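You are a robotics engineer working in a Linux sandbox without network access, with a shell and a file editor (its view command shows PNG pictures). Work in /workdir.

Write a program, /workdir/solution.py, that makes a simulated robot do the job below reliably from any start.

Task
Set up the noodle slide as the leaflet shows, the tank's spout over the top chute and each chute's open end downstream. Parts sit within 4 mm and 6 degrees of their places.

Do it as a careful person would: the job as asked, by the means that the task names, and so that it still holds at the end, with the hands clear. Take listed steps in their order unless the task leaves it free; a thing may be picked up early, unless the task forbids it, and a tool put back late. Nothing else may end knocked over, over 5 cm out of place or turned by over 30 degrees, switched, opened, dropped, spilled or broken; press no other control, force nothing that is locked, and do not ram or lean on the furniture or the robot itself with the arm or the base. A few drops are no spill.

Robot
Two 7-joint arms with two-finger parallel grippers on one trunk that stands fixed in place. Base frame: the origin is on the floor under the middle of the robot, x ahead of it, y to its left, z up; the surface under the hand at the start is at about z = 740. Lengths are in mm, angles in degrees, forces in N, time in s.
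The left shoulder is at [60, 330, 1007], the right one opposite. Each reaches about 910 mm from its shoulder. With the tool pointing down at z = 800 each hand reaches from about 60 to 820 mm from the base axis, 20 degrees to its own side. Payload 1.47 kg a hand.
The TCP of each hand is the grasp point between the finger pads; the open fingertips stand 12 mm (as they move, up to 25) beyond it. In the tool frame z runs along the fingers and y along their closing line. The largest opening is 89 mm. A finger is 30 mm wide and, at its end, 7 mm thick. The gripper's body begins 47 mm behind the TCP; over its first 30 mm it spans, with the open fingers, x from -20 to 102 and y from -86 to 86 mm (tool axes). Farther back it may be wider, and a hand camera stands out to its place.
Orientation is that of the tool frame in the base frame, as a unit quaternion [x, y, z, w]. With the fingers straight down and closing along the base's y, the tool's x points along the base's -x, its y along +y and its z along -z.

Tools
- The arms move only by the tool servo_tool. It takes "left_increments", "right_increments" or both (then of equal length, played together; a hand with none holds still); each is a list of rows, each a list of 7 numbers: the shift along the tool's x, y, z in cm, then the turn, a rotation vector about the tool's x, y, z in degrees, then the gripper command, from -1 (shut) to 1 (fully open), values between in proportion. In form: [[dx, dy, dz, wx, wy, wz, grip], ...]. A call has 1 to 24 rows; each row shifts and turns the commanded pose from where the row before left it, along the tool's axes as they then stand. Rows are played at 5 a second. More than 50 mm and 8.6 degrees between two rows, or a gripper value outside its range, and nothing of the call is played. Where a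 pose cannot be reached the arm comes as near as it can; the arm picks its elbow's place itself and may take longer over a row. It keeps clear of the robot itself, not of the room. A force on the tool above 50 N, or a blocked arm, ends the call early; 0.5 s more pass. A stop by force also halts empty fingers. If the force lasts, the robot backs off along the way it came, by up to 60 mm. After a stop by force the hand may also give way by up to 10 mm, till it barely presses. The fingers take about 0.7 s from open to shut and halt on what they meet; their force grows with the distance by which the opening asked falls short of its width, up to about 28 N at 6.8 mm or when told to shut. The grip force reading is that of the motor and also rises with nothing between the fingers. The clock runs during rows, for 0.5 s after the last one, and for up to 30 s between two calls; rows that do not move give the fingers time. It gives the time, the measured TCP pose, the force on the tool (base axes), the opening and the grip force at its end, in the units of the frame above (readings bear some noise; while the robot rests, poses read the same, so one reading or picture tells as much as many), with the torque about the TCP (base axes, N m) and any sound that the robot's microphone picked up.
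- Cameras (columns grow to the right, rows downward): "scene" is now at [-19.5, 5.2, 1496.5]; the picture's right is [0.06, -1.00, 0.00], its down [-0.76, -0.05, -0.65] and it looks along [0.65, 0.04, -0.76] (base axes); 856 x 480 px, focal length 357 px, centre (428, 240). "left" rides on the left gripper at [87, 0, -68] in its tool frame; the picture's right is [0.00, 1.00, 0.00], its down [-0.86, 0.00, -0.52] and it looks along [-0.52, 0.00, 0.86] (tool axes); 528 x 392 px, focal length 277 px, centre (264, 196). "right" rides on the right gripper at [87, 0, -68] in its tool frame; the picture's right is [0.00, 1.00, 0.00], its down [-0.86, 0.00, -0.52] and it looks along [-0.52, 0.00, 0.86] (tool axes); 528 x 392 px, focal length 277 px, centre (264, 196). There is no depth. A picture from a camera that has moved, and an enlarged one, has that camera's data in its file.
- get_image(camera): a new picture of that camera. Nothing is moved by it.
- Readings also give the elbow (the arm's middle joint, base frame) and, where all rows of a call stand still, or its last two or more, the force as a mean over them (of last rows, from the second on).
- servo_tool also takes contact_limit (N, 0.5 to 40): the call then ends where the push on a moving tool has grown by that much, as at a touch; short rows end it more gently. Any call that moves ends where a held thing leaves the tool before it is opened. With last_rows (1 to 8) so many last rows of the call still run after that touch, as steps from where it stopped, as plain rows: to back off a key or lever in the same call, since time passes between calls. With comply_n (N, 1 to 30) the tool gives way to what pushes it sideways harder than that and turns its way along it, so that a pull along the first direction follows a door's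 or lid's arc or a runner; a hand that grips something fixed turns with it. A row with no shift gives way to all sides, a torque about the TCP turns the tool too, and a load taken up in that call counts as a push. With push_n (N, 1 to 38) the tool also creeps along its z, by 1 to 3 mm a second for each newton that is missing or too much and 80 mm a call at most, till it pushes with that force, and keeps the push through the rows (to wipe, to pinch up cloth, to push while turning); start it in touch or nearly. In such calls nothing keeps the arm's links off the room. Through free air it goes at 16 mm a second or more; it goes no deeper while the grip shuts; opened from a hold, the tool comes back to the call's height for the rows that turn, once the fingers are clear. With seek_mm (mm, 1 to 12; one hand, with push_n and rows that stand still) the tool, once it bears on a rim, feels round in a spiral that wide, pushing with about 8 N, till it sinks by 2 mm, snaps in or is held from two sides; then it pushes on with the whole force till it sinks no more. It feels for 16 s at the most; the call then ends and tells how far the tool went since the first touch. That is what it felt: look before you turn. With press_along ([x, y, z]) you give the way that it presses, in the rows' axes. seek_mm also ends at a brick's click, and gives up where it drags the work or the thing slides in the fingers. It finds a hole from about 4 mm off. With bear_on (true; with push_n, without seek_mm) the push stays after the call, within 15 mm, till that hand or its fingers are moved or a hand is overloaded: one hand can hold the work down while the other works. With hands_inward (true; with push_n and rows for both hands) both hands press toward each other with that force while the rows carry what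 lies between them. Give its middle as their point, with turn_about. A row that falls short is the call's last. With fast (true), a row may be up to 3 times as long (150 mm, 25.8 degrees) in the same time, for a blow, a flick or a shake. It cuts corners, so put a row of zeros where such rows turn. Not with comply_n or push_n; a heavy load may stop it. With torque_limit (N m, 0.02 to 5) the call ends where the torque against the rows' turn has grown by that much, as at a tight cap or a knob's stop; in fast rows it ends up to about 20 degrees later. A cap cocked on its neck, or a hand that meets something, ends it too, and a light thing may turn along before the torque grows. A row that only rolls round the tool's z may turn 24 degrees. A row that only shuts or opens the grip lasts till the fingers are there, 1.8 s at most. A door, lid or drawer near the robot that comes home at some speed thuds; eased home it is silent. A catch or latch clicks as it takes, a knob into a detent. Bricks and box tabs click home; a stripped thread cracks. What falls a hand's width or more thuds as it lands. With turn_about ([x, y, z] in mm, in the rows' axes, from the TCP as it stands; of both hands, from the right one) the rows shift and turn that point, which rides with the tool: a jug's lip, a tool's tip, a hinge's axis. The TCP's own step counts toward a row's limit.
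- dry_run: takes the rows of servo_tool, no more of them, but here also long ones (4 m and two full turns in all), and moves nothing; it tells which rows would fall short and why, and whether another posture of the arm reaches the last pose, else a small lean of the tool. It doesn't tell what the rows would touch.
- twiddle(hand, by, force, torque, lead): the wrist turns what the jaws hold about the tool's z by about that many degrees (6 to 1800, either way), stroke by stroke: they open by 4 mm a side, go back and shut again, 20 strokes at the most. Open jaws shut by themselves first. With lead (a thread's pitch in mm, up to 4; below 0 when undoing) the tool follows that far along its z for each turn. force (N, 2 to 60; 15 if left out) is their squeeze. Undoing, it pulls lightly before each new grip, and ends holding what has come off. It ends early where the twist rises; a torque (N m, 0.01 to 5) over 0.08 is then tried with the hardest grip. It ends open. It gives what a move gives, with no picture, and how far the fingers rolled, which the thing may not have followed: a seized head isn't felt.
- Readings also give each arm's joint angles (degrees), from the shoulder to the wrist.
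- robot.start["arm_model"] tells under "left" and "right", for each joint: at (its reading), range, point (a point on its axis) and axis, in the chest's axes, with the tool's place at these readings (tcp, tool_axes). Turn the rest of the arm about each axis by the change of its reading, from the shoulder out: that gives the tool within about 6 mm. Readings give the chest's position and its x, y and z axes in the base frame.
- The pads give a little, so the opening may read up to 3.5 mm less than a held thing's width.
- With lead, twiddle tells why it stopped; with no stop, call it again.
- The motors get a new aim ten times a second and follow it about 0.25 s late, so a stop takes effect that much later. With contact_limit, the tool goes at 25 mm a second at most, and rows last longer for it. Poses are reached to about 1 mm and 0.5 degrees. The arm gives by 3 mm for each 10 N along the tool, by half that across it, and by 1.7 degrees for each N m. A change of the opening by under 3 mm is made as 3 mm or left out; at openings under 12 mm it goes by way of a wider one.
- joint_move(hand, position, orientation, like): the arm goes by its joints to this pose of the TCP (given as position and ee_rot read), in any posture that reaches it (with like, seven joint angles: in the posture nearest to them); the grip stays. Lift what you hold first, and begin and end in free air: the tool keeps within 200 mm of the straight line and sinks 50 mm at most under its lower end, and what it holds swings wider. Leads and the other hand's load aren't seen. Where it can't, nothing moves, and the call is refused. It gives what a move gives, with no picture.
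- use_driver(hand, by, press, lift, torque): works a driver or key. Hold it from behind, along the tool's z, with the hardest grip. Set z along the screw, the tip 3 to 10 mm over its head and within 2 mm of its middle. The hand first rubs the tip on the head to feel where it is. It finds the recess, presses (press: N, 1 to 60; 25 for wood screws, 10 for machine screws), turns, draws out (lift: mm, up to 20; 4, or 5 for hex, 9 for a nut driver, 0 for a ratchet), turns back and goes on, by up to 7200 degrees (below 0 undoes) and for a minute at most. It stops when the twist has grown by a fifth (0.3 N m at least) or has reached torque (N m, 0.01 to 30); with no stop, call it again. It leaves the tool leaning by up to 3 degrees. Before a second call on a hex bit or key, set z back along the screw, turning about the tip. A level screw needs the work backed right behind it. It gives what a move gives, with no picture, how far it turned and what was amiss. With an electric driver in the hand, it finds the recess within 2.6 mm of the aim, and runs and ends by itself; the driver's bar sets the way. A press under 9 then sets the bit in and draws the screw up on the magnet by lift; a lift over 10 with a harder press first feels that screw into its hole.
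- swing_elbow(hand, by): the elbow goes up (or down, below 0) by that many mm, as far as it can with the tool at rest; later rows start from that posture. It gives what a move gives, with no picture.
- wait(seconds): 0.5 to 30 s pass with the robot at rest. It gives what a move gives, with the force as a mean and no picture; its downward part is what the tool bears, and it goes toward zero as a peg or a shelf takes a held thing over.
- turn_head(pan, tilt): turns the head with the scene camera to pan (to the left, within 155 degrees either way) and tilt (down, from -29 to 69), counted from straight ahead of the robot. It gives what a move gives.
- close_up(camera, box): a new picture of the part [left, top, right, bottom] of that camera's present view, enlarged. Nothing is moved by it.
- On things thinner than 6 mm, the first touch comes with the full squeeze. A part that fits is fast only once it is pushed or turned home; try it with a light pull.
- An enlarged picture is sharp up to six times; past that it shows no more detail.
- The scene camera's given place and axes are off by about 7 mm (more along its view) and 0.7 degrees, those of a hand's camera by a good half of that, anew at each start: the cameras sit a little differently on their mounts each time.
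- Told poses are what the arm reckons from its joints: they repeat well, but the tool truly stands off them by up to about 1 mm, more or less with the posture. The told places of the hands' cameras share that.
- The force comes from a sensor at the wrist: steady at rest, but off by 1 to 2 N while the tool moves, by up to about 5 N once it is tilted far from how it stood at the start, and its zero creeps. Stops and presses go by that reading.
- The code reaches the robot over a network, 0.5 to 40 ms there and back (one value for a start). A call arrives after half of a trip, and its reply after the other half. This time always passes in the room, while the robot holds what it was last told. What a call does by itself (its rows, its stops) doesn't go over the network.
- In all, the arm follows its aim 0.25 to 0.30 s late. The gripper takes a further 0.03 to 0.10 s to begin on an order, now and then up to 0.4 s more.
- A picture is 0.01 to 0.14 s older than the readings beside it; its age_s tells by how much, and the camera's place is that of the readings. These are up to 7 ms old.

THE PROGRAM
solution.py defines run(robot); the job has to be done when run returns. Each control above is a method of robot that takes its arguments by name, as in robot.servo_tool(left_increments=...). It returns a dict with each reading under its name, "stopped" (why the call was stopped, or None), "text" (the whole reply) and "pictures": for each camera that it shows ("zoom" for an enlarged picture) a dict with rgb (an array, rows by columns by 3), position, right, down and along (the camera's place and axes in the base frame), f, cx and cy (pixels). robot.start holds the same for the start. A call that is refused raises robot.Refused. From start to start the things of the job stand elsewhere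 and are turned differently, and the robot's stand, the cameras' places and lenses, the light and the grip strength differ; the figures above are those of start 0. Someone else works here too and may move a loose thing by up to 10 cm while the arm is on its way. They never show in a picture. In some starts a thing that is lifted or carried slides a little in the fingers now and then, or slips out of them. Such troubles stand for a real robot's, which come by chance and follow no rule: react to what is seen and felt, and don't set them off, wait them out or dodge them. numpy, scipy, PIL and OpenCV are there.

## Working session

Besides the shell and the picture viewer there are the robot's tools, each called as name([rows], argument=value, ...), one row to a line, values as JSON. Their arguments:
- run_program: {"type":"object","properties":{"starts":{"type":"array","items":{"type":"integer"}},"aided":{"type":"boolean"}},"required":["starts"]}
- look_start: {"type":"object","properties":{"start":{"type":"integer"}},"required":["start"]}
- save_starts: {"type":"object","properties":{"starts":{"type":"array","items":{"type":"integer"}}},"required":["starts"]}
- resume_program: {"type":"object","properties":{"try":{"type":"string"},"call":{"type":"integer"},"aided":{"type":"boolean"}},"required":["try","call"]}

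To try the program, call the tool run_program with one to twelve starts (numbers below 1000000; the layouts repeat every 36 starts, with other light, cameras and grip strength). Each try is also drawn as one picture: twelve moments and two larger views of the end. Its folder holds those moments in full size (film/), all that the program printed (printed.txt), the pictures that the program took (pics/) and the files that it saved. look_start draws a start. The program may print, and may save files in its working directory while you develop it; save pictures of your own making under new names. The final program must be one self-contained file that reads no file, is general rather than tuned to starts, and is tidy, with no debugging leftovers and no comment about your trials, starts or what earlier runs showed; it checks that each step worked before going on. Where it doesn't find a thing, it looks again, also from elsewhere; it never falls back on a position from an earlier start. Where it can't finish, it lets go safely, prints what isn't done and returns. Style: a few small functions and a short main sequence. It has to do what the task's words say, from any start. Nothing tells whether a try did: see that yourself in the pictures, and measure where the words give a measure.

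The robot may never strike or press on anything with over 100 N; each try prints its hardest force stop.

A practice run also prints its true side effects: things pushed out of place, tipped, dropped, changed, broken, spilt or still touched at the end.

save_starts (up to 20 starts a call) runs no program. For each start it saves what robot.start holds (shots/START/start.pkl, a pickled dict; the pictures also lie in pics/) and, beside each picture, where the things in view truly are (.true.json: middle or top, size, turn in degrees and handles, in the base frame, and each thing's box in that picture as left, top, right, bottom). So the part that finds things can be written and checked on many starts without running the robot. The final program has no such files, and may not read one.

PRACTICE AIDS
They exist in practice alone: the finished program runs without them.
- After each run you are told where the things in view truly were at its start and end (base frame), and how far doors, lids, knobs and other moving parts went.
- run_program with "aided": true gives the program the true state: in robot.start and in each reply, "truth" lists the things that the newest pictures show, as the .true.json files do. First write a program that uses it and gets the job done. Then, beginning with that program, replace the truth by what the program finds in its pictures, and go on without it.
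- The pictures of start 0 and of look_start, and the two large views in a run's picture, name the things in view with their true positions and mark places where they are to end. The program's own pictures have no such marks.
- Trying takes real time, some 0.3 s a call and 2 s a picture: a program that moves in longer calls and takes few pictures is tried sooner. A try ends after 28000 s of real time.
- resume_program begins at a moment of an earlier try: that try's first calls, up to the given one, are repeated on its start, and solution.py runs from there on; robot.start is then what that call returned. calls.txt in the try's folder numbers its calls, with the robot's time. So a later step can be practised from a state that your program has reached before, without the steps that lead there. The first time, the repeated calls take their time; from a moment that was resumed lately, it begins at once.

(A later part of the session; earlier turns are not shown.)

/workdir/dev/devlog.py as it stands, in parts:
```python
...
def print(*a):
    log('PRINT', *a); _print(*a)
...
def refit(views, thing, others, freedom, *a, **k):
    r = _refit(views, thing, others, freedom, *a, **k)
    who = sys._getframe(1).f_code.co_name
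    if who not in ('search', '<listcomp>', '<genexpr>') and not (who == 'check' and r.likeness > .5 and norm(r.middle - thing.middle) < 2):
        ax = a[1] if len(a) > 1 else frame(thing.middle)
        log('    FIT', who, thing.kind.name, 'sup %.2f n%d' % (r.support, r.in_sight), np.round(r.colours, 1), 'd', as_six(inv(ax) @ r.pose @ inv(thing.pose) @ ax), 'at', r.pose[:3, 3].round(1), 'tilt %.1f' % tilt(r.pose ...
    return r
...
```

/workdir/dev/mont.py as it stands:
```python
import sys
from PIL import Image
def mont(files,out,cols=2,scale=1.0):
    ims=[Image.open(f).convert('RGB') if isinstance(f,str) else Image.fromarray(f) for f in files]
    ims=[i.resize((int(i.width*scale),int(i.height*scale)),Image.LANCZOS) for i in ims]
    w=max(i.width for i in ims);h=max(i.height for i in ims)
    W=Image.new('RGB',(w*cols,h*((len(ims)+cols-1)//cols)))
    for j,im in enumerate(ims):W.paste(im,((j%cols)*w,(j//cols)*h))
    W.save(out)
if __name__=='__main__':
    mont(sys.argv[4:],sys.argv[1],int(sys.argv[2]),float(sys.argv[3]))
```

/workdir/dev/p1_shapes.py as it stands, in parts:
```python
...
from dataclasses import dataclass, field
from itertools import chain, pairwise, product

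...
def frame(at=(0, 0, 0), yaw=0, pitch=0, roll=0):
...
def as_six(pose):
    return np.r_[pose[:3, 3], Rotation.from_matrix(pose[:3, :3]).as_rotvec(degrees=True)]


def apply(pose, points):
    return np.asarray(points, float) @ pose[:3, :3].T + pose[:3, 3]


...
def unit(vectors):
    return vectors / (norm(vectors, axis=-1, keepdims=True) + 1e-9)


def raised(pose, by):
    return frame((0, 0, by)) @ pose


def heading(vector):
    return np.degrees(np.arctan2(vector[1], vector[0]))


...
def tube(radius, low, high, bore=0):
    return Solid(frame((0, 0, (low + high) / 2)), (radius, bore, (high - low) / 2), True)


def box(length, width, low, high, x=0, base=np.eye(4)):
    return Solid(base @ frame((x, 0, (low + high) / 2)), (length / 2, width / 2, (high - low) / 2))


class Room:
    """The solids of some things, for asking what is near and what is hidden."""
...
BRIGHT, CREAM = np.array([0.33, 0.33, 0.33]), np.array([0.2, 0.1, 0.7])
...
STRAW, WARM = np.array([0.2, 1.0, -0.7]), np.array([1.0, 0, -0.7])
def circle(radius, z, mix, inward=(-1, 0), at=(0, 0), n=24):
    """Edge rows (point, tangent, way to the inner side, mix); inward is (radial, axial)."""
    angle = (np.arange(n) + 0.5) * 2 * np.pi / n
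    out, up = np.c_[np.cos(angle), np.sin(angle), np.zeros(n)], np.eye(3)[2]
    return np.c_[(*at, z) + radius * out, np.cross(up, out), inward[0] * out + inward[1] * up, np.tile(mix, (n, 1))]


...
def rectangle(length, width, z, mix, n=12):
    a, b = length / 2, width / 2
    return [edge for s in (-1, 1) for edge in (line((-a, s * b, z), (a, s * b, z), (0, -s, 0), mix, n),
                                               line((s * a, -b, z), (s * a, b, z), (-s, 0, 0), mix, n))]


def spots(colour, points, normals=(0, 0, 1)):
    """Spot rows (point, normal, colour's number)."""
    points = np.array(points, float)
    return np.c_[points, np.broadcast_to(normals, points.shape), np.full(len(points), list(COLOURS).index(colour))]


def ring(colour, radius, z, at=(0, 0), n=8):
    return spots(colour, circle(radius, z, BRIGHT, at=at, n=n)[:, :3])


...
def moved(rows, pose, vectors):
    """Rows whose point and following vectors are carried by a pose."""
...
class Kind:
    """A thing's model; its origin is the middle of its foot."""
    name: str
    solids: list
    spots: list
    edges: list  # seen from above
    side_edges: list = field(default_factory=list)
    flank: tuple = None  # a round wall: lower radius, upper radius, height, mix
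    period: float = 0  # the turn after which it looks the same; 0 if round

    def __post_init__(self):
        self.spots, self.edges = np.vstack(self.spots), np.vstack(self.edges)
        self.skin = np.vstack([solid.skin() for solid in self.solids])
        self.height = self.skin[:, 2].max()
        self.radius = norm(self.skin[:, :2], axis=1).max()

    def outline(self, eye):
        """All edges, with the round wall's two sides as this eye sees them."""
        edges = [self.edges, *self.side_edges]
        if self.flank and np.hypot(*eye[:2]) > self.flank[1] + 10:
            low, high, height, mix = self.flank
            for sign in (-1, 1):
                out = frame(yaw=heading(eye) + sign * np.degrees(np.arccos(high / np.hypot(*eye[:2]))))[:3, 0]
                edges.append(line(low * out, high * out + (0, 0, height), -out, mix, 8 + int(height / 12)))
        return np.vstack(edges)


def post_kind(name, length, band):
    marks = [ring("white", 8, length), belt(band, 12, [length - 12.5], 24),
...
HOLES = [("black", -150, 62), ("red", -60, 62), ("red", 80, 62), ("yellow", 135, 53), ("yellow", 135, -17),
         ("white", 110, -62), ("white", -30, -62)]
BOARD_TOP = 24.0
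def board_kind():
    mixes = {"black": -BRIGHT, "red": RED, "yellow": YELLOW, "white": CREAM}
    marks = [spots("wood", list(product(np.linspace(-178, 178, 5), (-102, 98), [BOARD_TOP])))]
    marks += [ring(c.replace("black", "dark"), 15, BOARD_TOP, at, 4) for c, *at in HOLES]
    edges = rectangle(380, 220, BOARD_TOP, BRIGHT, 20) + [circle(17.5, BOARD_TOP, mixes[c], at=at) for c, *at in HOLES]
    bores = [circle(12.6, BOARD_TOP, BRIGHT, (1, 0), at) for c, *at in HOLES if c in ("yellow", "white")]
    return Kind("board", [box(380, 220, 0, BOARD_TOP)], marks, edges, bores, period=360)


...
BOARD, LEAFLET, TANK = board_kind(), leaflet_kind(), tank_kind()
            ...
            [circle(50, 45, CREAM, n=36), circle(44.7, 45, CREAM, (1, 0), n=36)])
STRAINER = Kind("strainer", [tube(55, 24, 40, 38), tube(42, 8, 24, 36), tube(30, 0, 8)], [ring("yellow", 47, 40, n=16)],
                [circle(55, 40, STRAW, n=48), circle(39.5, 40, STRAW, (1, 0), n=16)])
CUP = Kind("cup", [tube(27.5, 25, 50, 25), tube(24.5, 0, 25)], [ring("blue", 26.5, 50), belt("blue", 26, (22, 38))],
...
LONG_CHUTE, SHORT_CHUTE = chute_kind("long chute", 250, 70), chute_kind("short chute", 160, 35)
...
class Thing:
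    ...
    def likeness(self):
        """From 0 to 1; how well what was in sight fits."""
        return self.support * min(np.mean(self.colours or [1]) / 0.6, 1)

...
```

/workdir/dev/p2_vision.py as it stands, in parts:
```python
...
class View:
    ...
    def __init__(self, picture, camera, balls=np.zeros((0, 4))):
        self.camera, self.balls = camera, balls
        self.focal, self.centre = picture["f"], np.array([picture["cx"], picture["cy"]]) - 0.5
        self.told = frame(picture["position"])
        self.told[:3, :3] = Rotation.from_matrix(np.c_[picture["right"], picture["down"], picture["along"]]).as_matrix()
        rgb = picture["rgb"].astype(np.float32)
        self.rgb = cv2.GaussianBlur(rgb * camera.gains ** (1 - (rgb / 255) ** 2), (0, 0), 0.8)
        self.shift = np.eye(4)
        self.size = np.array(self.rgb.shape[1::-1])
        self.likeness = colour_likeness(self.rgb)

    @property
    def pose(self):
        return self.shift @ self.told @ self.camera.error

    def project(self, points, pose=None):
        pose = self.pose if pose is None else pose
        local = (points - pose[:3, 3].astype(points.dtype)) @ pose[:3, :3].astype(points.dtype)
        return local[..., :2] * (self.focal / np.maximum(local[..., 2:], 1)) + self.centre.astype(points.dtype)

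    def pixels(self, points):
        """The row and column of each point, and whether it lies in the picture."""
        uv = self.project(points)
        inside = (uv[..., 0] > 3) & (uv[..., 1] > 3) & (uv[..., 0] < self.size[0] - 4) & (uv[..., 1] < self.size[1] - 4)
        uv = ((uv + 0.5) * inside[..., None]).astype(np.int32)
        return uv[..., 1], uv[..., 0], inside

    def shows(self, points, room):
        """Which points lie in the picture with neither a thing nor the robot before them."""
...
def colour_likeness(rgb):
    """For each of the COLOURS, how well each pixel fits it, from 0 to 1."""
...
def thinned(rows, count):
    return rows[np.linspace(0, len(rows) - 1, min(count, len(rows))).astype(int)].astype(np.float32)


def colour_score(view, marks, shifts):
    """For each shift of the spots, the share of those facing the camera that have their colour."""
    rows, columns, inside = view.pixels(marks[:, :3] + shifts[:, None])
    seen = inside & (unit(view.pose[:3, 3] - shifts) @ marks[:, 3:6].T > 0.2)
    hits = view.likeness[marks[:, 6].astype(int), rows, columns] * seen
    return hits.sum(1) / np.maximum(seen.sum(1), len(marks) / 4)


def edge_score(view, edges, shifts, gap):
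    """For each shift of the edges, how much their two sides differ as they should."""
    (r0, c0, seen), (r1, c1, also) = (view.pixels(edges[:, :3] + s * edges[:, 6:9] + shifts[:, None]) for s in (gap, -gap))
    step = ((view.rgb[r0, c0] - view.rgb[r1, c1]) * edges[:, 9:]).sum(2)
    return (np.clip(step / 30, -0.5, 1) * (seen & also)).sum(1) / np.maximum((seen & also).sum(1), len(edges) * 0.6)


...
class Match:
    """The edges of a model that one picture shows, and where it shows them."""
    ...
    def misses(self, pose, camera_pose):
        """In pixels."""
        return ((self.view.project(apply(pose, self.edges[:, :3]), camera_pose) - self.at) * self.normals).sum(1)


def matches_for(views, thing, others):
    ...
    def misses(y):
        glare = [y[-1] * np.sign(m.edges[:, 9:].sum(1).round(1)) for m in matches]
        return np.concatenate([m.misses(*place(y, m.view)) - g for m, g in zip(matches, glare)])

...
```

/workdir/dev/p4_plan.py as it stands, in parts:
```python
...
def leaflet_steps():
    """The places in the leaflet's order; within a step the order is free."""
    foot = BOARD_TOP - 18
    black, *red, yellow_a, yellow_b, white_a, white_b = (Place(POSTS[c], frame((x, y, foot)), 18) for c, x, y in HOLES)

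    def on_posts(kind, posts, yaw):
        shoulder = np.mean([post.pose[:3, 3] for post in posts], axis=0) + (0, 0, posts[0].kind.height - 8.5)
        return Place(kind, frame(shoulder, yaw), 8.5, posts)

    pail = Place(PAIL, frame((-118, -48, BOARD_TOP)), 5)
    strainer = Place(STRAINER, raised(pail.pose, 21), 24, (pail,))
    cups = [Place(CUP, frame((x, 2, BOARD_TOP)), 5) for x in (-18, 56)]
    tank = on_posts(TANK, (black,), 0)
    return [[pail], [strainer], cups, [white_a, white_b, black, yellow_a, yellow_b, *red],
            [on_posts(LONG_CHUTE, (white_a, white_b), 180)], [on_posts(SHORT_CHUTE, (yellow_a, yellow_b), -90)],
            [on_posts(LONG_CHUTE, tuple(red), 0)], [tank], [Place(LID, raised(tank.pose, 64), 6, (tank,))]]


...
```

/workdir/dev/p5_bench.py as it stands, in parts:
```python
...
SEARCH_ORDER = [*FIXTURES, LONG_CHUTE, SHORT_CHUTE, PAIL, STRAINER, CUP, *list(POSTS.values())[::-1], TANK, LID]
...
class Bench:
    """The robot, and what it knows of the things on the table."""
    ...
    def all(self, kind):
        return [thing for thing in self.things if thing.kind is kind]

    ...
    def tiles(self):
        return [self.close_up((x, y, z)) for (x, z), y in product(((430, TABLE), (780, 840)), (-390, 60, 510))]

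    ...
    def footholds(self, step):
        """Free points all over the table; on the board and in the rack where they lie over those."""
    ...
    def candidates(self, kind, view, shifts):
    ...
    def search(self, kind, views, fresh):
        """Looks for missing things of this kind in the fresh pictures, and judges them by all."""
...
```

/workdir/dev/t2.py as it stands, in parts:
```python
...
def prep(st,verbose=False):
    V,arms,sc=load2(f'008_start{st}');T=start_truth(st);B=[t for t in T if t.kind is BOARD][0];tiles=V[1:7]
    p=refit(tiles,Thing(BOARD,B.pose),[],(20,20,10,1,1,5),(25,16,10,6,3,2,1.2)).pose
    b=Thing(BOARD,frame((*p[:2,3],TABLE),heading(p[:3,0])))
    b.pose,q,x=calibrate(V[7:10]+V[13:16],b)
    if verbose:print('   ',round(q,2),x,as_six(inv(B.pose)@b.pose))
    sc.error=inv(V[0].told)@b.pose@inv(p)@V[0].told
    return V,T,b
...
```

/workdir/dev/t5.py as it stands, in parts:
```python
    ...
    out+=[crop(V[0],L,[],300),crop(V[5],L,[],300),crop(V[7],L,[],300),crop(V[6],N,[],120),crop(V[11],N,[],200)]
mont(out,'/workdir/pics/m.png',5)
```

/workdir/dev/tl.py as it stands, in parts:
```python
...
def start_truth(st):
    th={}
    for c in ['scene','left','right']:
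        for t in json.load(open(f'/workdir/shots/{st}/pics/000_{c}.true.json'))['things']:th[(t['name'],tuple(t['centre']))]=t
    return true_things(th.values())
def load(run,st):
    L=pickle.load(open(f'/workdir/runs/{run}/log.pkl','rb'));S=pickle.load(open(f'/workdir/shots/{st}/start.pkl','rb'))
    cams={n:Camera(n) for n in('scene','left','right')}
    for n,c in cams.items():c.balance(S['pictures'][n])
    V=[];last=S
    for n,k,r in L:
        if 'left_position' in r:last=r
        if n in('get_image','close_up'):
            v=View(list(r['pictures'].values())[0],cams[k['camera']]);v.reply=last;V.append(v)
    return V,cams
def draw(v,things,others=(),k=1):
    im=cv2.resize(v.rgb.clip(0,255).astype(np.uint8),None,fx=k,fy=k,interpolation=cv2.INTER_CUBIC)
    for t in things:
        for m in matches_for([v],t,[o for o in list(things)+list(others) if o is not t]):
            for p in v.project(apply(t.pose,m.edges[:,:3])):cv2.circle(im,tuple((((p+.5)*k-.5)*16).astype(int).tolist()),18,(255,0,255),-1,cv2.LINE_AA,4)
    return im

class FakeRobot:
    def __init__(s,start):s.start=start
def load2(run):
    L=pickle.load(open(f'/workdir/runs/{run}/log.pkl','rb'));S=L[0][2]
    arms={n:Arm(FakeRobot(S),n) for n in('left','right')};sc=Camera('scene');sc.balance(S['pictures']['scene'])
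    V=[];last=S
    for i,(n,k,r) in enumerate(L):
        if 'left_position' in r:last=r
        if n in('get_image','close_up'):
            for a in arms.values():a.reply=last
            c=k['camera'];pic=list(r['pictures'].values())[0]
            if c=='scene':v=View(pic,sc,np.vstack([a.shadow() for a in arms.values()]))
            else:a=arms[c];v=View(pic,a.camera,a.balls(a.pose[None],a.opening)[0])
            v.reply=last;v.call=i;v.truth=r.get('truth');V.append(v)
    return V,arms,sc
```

```bash
cd /workdir/dev; cat > t8.py <<'E'
from tl import *
V,arms,sc=load2('009_start4')
T=start_truth(4);B=[t for t in T if t.kind is BOARD][0]
v=V[0]
print(sc.gains,B.pose[:3,3],heading(B.pose[:3,0]))
r=refit([v],B,[],(20,20,10,1,1,5));print(r.support,r.colours,as_six(inv(B.pose)@r.pose))
turn=frame(yaw=heading(r.pose[:3,0]));sh=np.float32(r.pose[:3,3])[None]
marks, edges = moved([BOARD.spots], turn, 1), moved([BOARD.edges], turn, 3)
print(colour_score(v,thinned(marks,6),sh),colour_score(v,thinned(marks,40),sh),edge_score(v,thinned(edges,16),sh,5))
rows,cols,_=v.pixels(marks[:,:3]+sh);print(v.rgb[rows,cols][:10],v.likeness[2,rows,cols][:10])
im=np.hstack([draw(v,[r]),np.dstack([v.likeness[2]*255]*3).astype(np.uint8)])
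cv2.imwrite('/workdir/pics/m.png',im[...,::-1])
E
python3 t8.py
```

```text
[0.94 0.98 1.09] [531.  94. 740.] 177.0
0.8226744186046512 [np.float32(1.0), np.float32(0.0), np.float32(0.83328986), np.float32(1.0), np.float32(0.9535905)] [  5.98   9.25 -10.25   0.67  -0.42   0.31]
[0.88] [0.85] [0.01]
[[169.9  134.87 101.73]
 [169.58 130.89  95.  ]
 [165.3  125.6   89.36]
 [184.74 145.37 103.58]
 [177.04 137.83  98.22]
 [188.7  149.1  106.26]
 [179.63 140.27 101.6 ]
 [186.63 146.49 105.74]
 [177.04 138.12  98.8 ]
 [196.57 161.43 120.52]] [1. 1. 1. 1. 1. 1. 1. 1. 1. 1.]
```

View /workdir/pics/m.png

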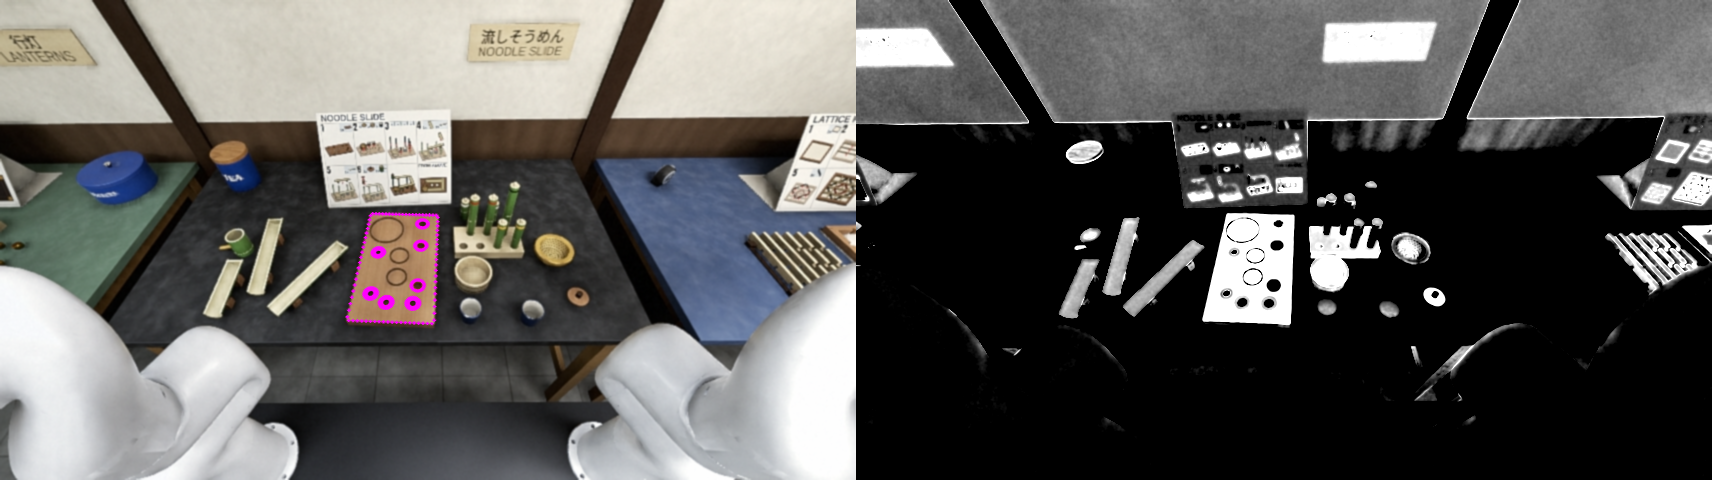

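```bash
cd /workdir/dev; cat > t9.py <<'E'
from tl import *
KINDS={k.name:k for k in SEARCH_ORDER}
def load3(run):
    V,arms,sc=load2(run);S=pickle.load(open(f'/workdir/runs/{run}/states.pkl','rb'))
    for c in [sc]+[a.camera for a in arms.values()]:c.error=S[0][2][c.name][1]
    return V,arms,sc,S
def things_at(S,call):
    s=[s for s in S if s[0]<=call][-1];return [Thing(KINDS[n],p) for n,p in s[1]]
def crop(v,t,oth,half=75,draw_=True,size=300):
    c=v.project(t.middle);k=v.focal/norm(t.middle-v.pose[:3,3]);h=half*k;K=size/2/h
    M=np.array([[K,0,size/2-K*c[0]],[0,K,size/2-K*c[1]]]);im=cv2.warpAffine(v.rgb.clip(0,255).astype(np.uint8),M,(size,size),flags=cv2.INTER_CUBIC)
    if draw_:
      for m in matches_for([v],t,oth):
        for p in v.project(apply(t.pose,m.edges[:,:3])):cv2.circle(im,tuple(((M@np.r_[p,1])*16).astype(int).tolist()),16,(255,0,255),-1,cv2.LINE_AA,4)
    return im
if __name__=='__main__':
    V,arms,sc,S=load3('009_start0')
    out=[]
    for v in V:
        if S[1][0]<v.call<S[3][0] and v.truth:
            t=[t for t in v.truth if t['name']=='woven strainer']
            if not t:continue
            t=t[0];th=Thing(STRAINER,frame(np.array(t['centre'])-(0,0,20)))
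            print(v.call,v.camera.name,t['centre'],t['tilt'])
            out.append(crop(v,th,[],80,size=400))
    mont(out[:16],'/workdir/pics/m.png',4)
E
python3 t9.py; cat mont.py
```

```text
94 right [528.0, -423.0, 760.0] 0
97 right [528.0, -423.0, 760.0] 0
105 right [515.0, 192.0, 844.0] 5
106 scene [515.0, 192.0, 844.0] 5
111 right [513.0, 192.0, 843.0] 8
112 scene [513.0, 192.0, 843.0] 8
117 right [512.0, 193.0, 844.0] 9
118 scene [512.0, 193.0, 844.0] 9
126 right [514.0, 193.0, 803.0] 0
127 scene [514.0, 193.0, 803.0] 0
135 left [514.0, 193.0, 803.0] 0
138 left [514.0, 193.0, 803.0] 0
145 left [519.0, 193.0, 840.0] 7
146 scene [519.0, 193.0, 840.0] 7
151 left [518.0, 192.0, 838.0] 1
152 scene [518.0, 192.0, 838.0] 1
160 left [518.0, 192.0, 803.0] 0
import sys
from PIL import Image
def mont(files,out,cols=2,scale=1.0):
    ims=[Image.open(f).convert('RGB') if isinstance(f,str) else Image.fromarray(f) for f in files]
    ims=[i.resize((int(i.width*scale),int(i.height*scale)),Image.LANCZOS) for i in ims]
    w=max(i.width for i in ims);h=max(i.height for i in ims)
    W=Image.new('RGB',(w*cols,h*((len(ims)+cols-1)//cols)))
    for j,im in enumerate(ims):W.paste(im,((j%cols)*w,(j//cols)*h))
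    W.save(out)
if __name__=='__main__':
    mont(sys.argv[4:],sys.argv[1],int(sys.argv[2]),float(sys.argv[3]))
```

View /workdir/pics/m.png

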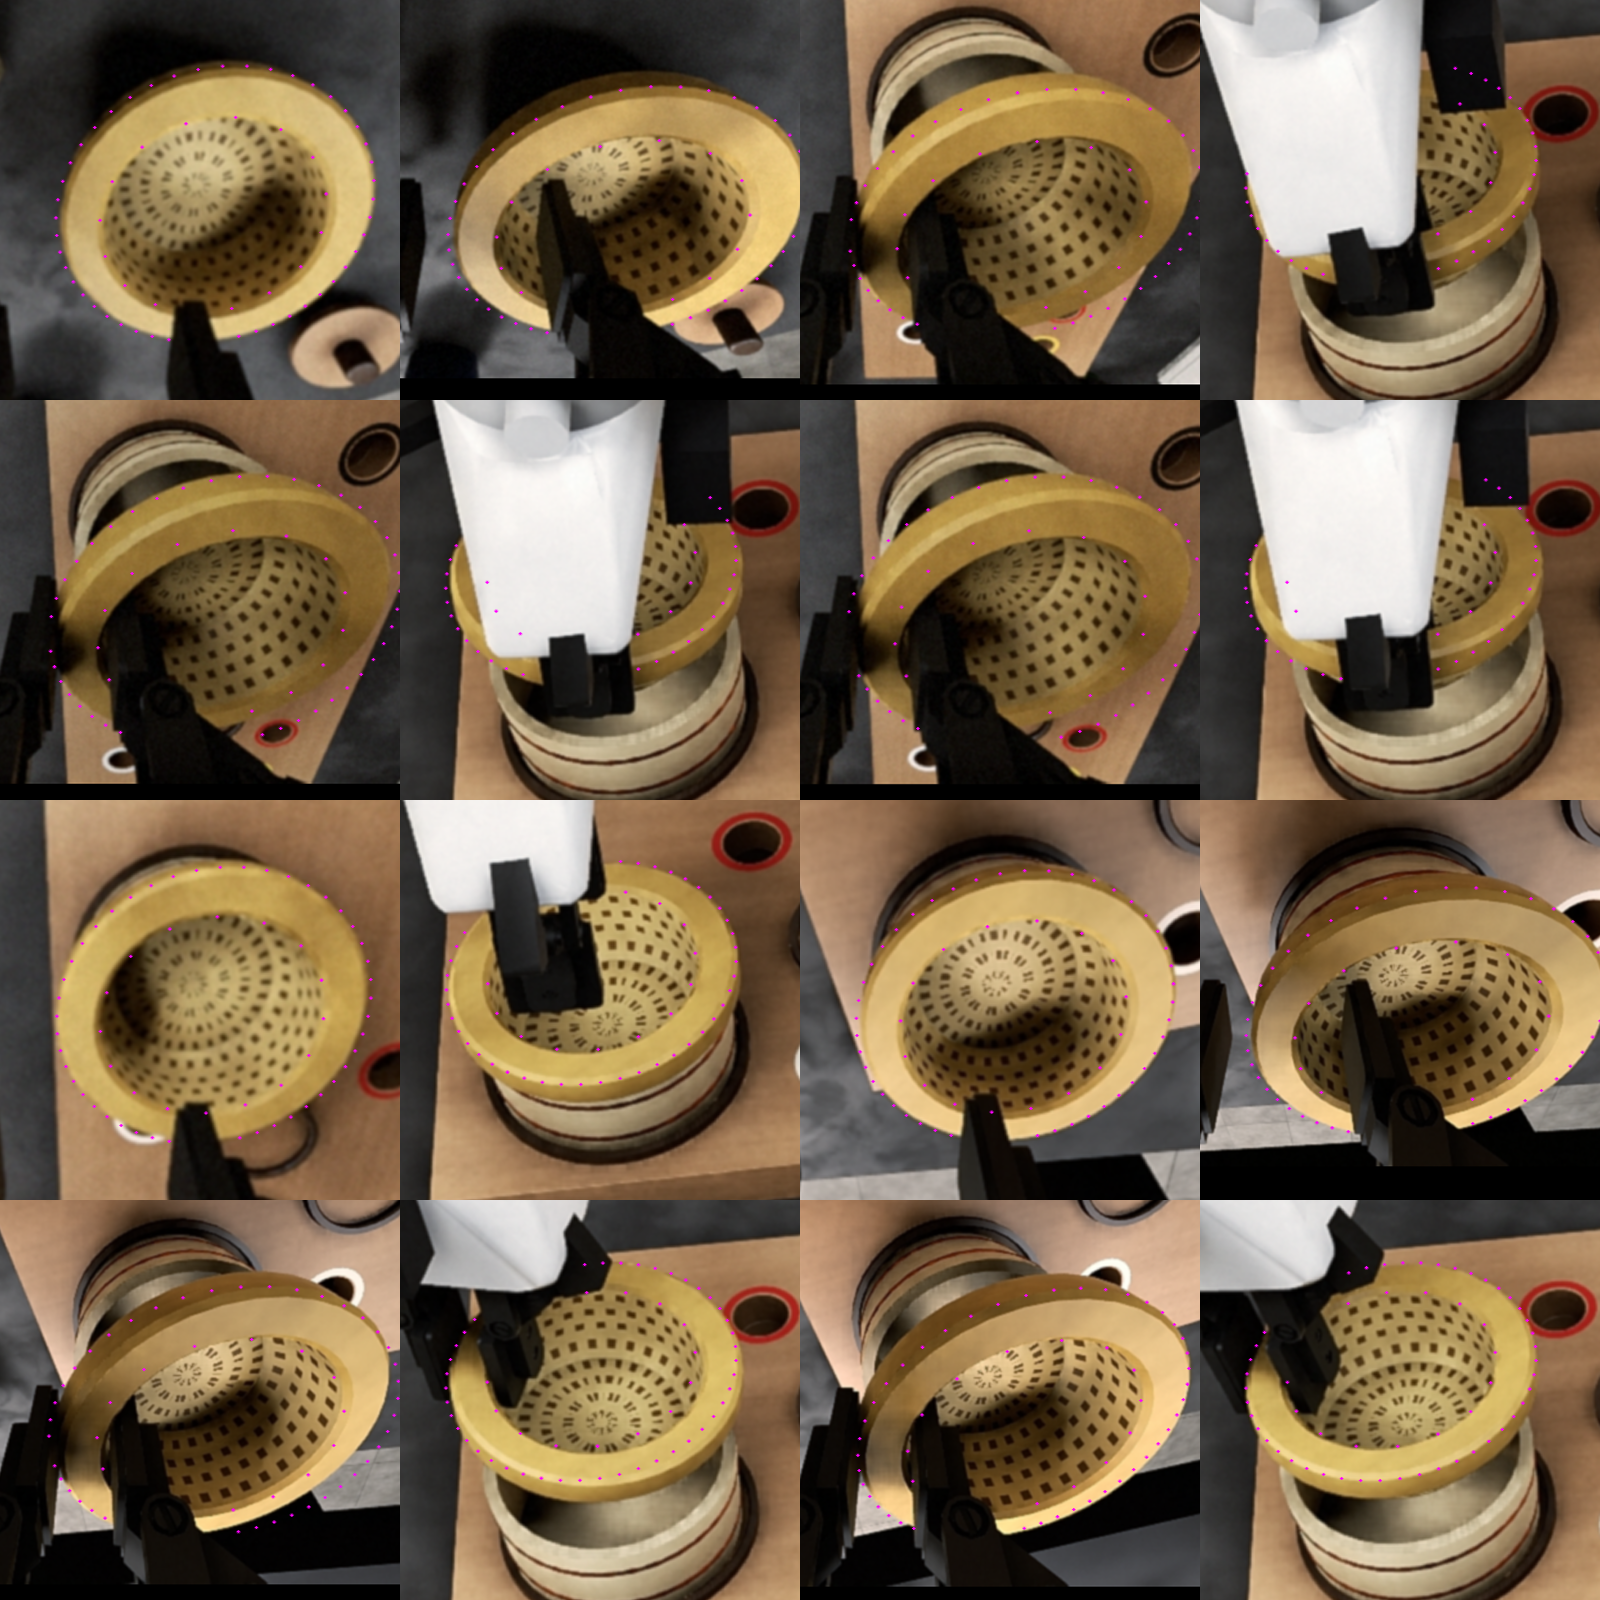

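```bash
cd /workdir/dev; cat > t10.py <<'E'
from t9 import *
import t2
# silhouette fit of strainer flange: free r, ztop, zbot ; xy per instance
data=[]
for run in ('009_start0','009_start2','009_start9'):
    V,arms,sc,S=load3(run)
    for v in V:
        if S[1][0]<v.call<S[2][0] and v.truth:
            t=[t for t in v.truth if t['name']=='woven strainer']
            if t and t[0]['tilt']==0 and t[0]['centre'][2]==760: data.append((v,t[0]['centre']))
for st in range(10):
    V,T,b=t2.prep(st);s=[t for t in T if t.kind is STRAINER][0]
    for v in V[1:]:
        if v.pixels(s.middle)[2] and v.shows(apply(s.pose,STRAINER.edges[:,:3]),Room([o for o in T if o is not s])).all():data.append((v,s.middle))
print(len(data))
def arcs(r,z,eye,far,mix,inward=(-1,0)):
    e=circle(r,z,mix,inward,n=48);out=unit(e[:,:3]*(1,1,0));f=((eye-e[:,:3])*out).sum(1)
    return e[(f<0) if far else (f>10)]
for name,far,cands in (('far',True,[(r,z) for r in (53,54,55,56) for z in (36,37,38,39,40)]),('near',False,[(r,z) for r in (53,54,55,56) for z in (24,26,28,30,32)])):
  for r,z in cands:
    res=[]
    for v,c in data:
        pose=frame((c[0],c[1],740));eye=apply(inv(pose),v.pose[:3,3]);e=arcs(r,z,eye,far,STRAW)
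        e=e[v.shows(apply(pose,e[:,:3]),Room([]))]
        if len(e)<3:continue
        m=Match(v,e);m.search(pose,v.pose,4);res+=list((m.misses(pose,v.pose)/m.scale)[m.found])
    res=np.array(res);print(name,r,z,'med %.2f mad %.2f'%(np.median(res),np.median(abs(res-np.median(res)))),len(res),end=' | ')
    if z in(40,32):print()
E
python3 t10.py
```

```text
bash:  2815 Killed                     python3 t10.py
```

```bash
cd /workdir/dev; python3 - <<'E'
import re
s=open('p2_vision.py').read()
s=s.replace("""        self.likeness = colour_likeness(self.rgb)

    @property
    def pose""","""
    @cached_property
    def likeness(self):
        return colour_likeness(self.rgb)

    @property
    def pose""")
open('p2_vision.py','w').write(s)
s=open('p1_shapes.py').read()
s=s.replace("from itertools import chain","from functools import cached_property\nfrom itertools import chain")
open('p1_shapes.py','w').write(s)
s=open('tl.py').read()
s=s.replace("def load2(run):","def load2(run,lo=0,hi=99999):").replace("        if n in('get_image','close_up'):\n            for a in arms","        if n in('get_image','close_up') and lo<=i<=hi:\n            for a in arms")
open('tl.py','w').write(s)
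s=open('t9.py').read()
s=s.replace("def load3(run):\n    V,arms,sc=load2(run)","def load3(run,lo=0,hi=99999):\n    V,arms,sc=load2(run,lo,hi)")
open('t9.py','w').write(s)
s=open('t10.py').read()
s=s.replace("load3(run)","load3(run,0,170)")
open('t10.py','w').write(s)
E
python3 t10.py; ls -la ../runs/009_start0 | head; du -sh ../runs; df -h /workdir | tail -1
```

```text
37
far 53 36 med 2.60 mad 0.84 932 | far 53 37 med 2.32 mad 0.85 1025 | far 53 38 med 1.90 mad 0.85 1075 | far 53 39 med 1.47 mad 0.89 1092 | far 53 40 med 0.97 mad 0.96 1091 | 
far 54 36 med 1.79 mad 0.93 1037 | far 54 37 med 1.41 mad 0.86 1094 | far 54 38 med 0.97 mad 0.81 1101 | far 54 39 med 0.48 mad 0.84 1098 | far 54 40 med -0.01 mad 0.94 1088 | 
far 55 36 med 0.87 mad 0.97 1088 | far 55 37 med 0.41 mad 0.84 1106 | far 55 38 med -0.06 mad 0.77 1101 | far 55 39 med -0.52 mad 0.81 1091 | far 55 40 med -1.06 mad 0.90 1085 | 
far 56 36 med -0.13 mad 1.01 1107 | far 56 37 med -0.60 mad 0.85 1100 | far 56 38 med -1.06 mad 0.75 1094 | far 56 39 med -1.56 mad 0.80 1084 | far 56 40 med -2.00 mad 0.90 1063 | 
near 53 24 med 0.05 mad 1.09 546 | near 53 26 med 0.84 mad 1.15 546 | near 53 28 med 1.05 mad 1.53 534 | near 53 30 med 0.44 mad 1.90 531 | near 53 32 med -0.28 mad 1.67 540 | 
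near 54 24 med -0.67 mad 1.11 532 | near 54 26 med 0.12 mad 1.10 535 | near 54 28 med 0.77 mad 1.36 534 | near 54 30 med 0.60 mad 1.74 535 | near 54 32 med -0.52 mad 1.65 539 | 
near 55 24 med -1.45 mad 1.11 499 | near 55 26 med -0.67 mad 1.08 524 | near 55 28 med 0.11 mad 1.22 525 | near 55 30 med 0.66 mad 1.65 522 | near 55 32 med -0.40 mad 1.89 530 | 
near 56 24 med -2.24 mad 0.97 460 | near 56 26 med -1.49 mad 1.08 493 | near 56 28 med -0.64 mad 1.18 495 | near 56 30 med 0.13 mad 1.52 506 | near 56 32 med 0.08 mad 2.03 518 | 
total 203972
drwxr-xr-x  4 agent agent      4096 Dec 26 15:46 .
drwxr-xr-x 27 agent agent      4096 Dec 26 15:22 ..
-rw-r--r--  1 agent agent     18534 Jan  1  1970 calls.txt
drwxr-xr-x  2 agent agent      4096 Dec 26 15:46 film
-rw-r--r--  1 agent agent   1633865 Jan  1  1970 film.png
-rw-r--r--  1 agent agent 206949702 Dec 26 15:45 log.pkl
-rw-r--r--  1 agent agent    136289 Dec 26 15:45 log.txt
drwxr-xr-x  2 agent agent     20480 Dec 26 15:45 pics
-rw-r--r--  1 agent agent       349 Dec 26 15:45 printed.txt
1.6G	../runs
/dev/vda        252G  3.0G   79G   4% /
```

```bash
cd /workdir/dev; python3 - <<'E'
s=open('p1_shapes.py').read()
s=s.replace("""    period: float = 0  # the turn after which it looks the same; 0 if round
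""","""    period: float = 0  # the turn after which it looks the same; 0 if round
    rounded: bool = False  # its edges show only against what lies behind them
""")
s=s.replace("""        return np.vstack(edges)


def post_kind""","""        edges = np.vstack(edges)
        return edges[((edges[:, :3] - eye) * edges[:, 6:9]).sum(1) < 0] if self.rounded else edges


def post_kind""")
s=s.replace("""    edges = rectangle(380, 220, BOARD_TOP, BRIGHT, 20) + [circle(17.5, BOARD_TOP, mixes[c], at=at) for c, *at in HOLES]
    bores = [circle(12.6, BOARD_TOP, BRIGHT, (1, 0), at) for c, *at in HOLES if c in ("yellow", "white")]
    return Kind("board", [box(380, 220, 0, BOARD_TOP)], marks, edges, bores, period=360)""","""    rings = [circle(17.5, BOARD_TOP, mixes[c], at=at) for c, *at in HOLES]
    rings += [circle(12.6, BOARD_TOP, BRIGHT, (1, 0), at) for c, *at in HOLES if c in ("yellow", "white")]
    return Kind("board", [box(380, 220, 0, BOARD_TOP)], marks, rectangle(380, 220, BOARD_TOP, BRIGHT, 20), rings, period=360)""")
s=s.replace("""STRAINER = Kind("strainer", [tube(55, 24, 40, 38), tube(42, 8, 24, 36), tube(30, 0, 8)], [ring("yellow", 47, 40, n=16)],
                [circle(55, 40, STRAW, n=48), circle(39.5, 40, STRAW, (1, 0), n=16)])""","""STRAINER = Kind("strainer", [tube(55, 26, 38, 38), tube(42, 8, 26, 36), tube(30, 0, 8)], [ring("yellow", 47, 40, n=16)],
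                [circle(55, 38, STRAW, n=48), circle(39.5, 40, STRAW, (1, 0), n=24)], [circle(55, 27.5, STRAW, (0, 1), n=48)],
                rounded=True)""")
s=s.replace("""    edges: list  # seen from above
    side_edges: list = field(default_factory=list)""","""    edges: list  # the plain ones, by which it is looked for
    fine_edges: list = field(default_factory=list)""").replace("side_edges","fine_edges")
open('p1_shapes.py','w').write(s)
s=open('p4_plan.py').read()
s=s.replace("raised(pail.pose, 21), 24","raised(pail.pose, 19), 26")
open('p4_plan.py','w').write(s)
E
cat > t11.py <<'E'
from t2 import *
V,T,b=prep(7);S=pickle.load(open(f'/workdir/shots/7/start.pkl','rb'))
B=Bench(FakeRobot(S));B.things=[b];tiles=V[1:7]
for t in T:
    if t.kind is LONG_CHUTE:
        r=refit(tiles,t,[b],(8,8,1,0,0,5),(8,4,2,1.2));print('true',t.pose[:3,3],heading(t.pose[:3,0]),r.support,r.in_sight,r.colours,r.certainty,r.pose[:3,3])
sh=B.footholds(6)
for i,v in enumerate(tiles):
    for p in B.candidates(LONG_CHUTE,v,sh):
        r=refit(tiles,Thing(LONG_CHUTE,p),[b],(8,8,1,0,0,5),(8,4,2,1.2))
        if r.certainty>.5:print(i,p[:3,3],round(heading(p[:3,0])),'->',r.pose[:3,3],round(heading(r.pose[:3,0])),round(r.certainty,2))
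mont([draw(v,[t for t in T if t.kind is LONG_CHUTE]) for v in (tiles[2],tiles[5])],'/workdir/pics/m.png',2)
E
python3 t11.py
```

```text
true [466. 408. 740.] -178.0 0.9705882352941176 204 [np.float32(1.0)] 0.9705882352941176 [465.98 407.58 740.85]
true [421. 491. 740.] 172.0 0.8760330578512396 121 [np.float32(1.0)] 0.8760330578512396 [421.99 490.92 740.32]
1 [497.25 410.22 740.  ] 6 -> [499.88 410.22 740.53] 6 0.71
1 [499.74 410.49 740.  ] -178 -> [488.73 409.44 740.51] -178 0.68
2 [496.22 409.82 740.  ] -178 -> [488.65 409.42 740.56] -178 0.68
2 [538.49 414.26 740.  ] -178 -> [538.91 412.83 741.  ] -178 0.57
2 [495.56 409.43 740.  ] -178 -> [488.66 409.41 740.57] -178 0.69
2 [458. 408. 740.] 6 -> [456.71 407.18 740.19] 6 0.78
2 [496.  411.5 740. ] -178 -> [488.66 409.42 740.54] -178 0.69
2 [538.5 414.  740. ] -178 -> [538.78 412.82 741.01] -178 0.56
2 [314. 498. 740.] 0 -> [315.19 501.01 740.24] -2 0.52
2 [538.72 414.27 740.  ] -178 -> [538.7  412.83 740.96] -178 0.56
2 [563.59 416.88 740.  ] 6 -> [555.64 414.37 740.48] 6 0.58
2 [495.  410.5 740. ] -178 -> [488.64 409.42 740.55] -178 0.69
2 [447.5 405.5 740. ] 6 -> [445.63 406.4  740.19] 6 0.78
2 [539. 414. 740.] -178 -> [538.67 412.82 740.99] -178 0.56
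2 [561.5 416.5 740. ] 6 -> [555.7  414.35 740.52] 6 0.57
```

View /workdir/pics/m.png

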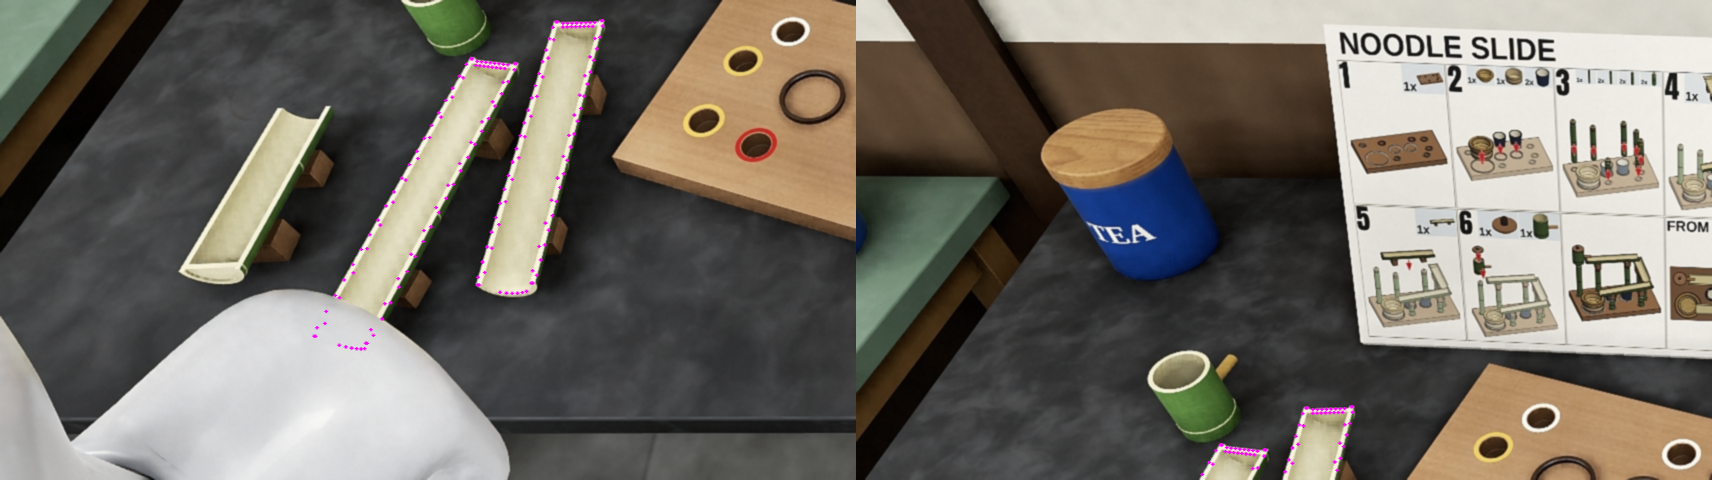

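```bash
cd /workdir/dev; cat >> t11.py <<'E'
v=tiles[2];turn=frame(yaw=-178);sh=np.float32([(x,408+(x-466)*.035,740) for x in range(456,506,5)])
marks, edges = moved([LONG_CHUTE.spots], turn, 1), moved([LONG_CHUTE.edges], turn, 3)
print(colour_score(v,thinned(marks,40),sh),edge_score(v,thinned(edges,70),sh,2.5))
kind=LONG_CHUTE
rows, columns, inside = v.pixels(sh + np.float32(apply(turn, (0, 0, kind.spots[0, 2]))));print(inside)
e=thinned(edges,70)
(r0, c0, seen), (r1, c1, also) = (v.pixels(e[:, :3] + s * e[:, 6:9] + sh[2][None,None]) for s in (2.5, -2.5))
print(((v.rgb[r0, c0] - v.rgb[r1, c1]) * e[:, 9:]).sum(2).round())
E
python3 t11.py | tail -8
```

```text
2 [447.5 405.5 740. ] 6 -> [445.63 406.4  740.19] 6 0.78
2 [539. 414. 740.] -178 -> [538.67 412.82 740.99] -178 0.56
2 [561.5 416.5 740. ] 6 -> [555.7  414.35 740.52] 6 0.57
[1.   1.   1.   0.93 0.86 0.86 0.86 0.92 1.   1.  ] [0.58 0.66 0.63 0.64 0.54 0.53 0.57 0.64 0.75 0.67]
[ True  True  True  True  True  True  True  True  True  True]
[[-70. -68. -77. -78. -79. -82. -80. -74. -17. -20. -18. -15. -17. -17. -17. -24.  34.  36.  27.  29.  17.  12.  47.  46.  53.  53.  58.  55.  56.  57.  60.  61.  61.
   60.  58.  58.  58.  56.  57.  54.  56.  52.  61.  60.  47.  49.  54.  55.  52.  57.  60.  61.  67.  62.  58.  59.  56.  58.  54.  58.  56.  59.  62.  64.  60.  60.
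   12.  17.  50.  48.]]
```

```bash
cd /workdir/dev; cat > t12.py <<'E'
from t2 import *
from t9 import crop
V,T,b=prep(7)
t=[t for t in T if t.kind is LONG_CHUTE and t.pose[0,3]==466][0]
out=[]
for v in V[1:]:
    for x in (-120,120):
        p=apply(t.pose,(x,0,44))
        if v.pixels(p)[2] and len(out)<12:
            c=v.project(p);k=v.focal/norm(p-v.pose[:3,3]);K=200/(35*k)
            M=np.array([[K,0,200-K*c[0]],[0,K,200-K*c[1]]]);im=cv2.warpAffine(v.rgb.clip(0,255).astype(np.uint8),M,(400,400),flags=cv2.INTER_CUBIC)
            for q in v.project(apply(t.pose,t.kind.edges[:,:3])):cv2.circle(im,tuple(((M@np.r_[q,1])*16).astype(int).tolist()),30,(255,0,255),-1,cv2.LINE_AA,4)
            out.append(im)
mont(out,'/workdir/pics/m.png',4)
E
sed -i 's/^if __name__==.__main__.:$/if __name__=="__main__":/' t9.py; python3 t12.py
```

```text
(no output)
```

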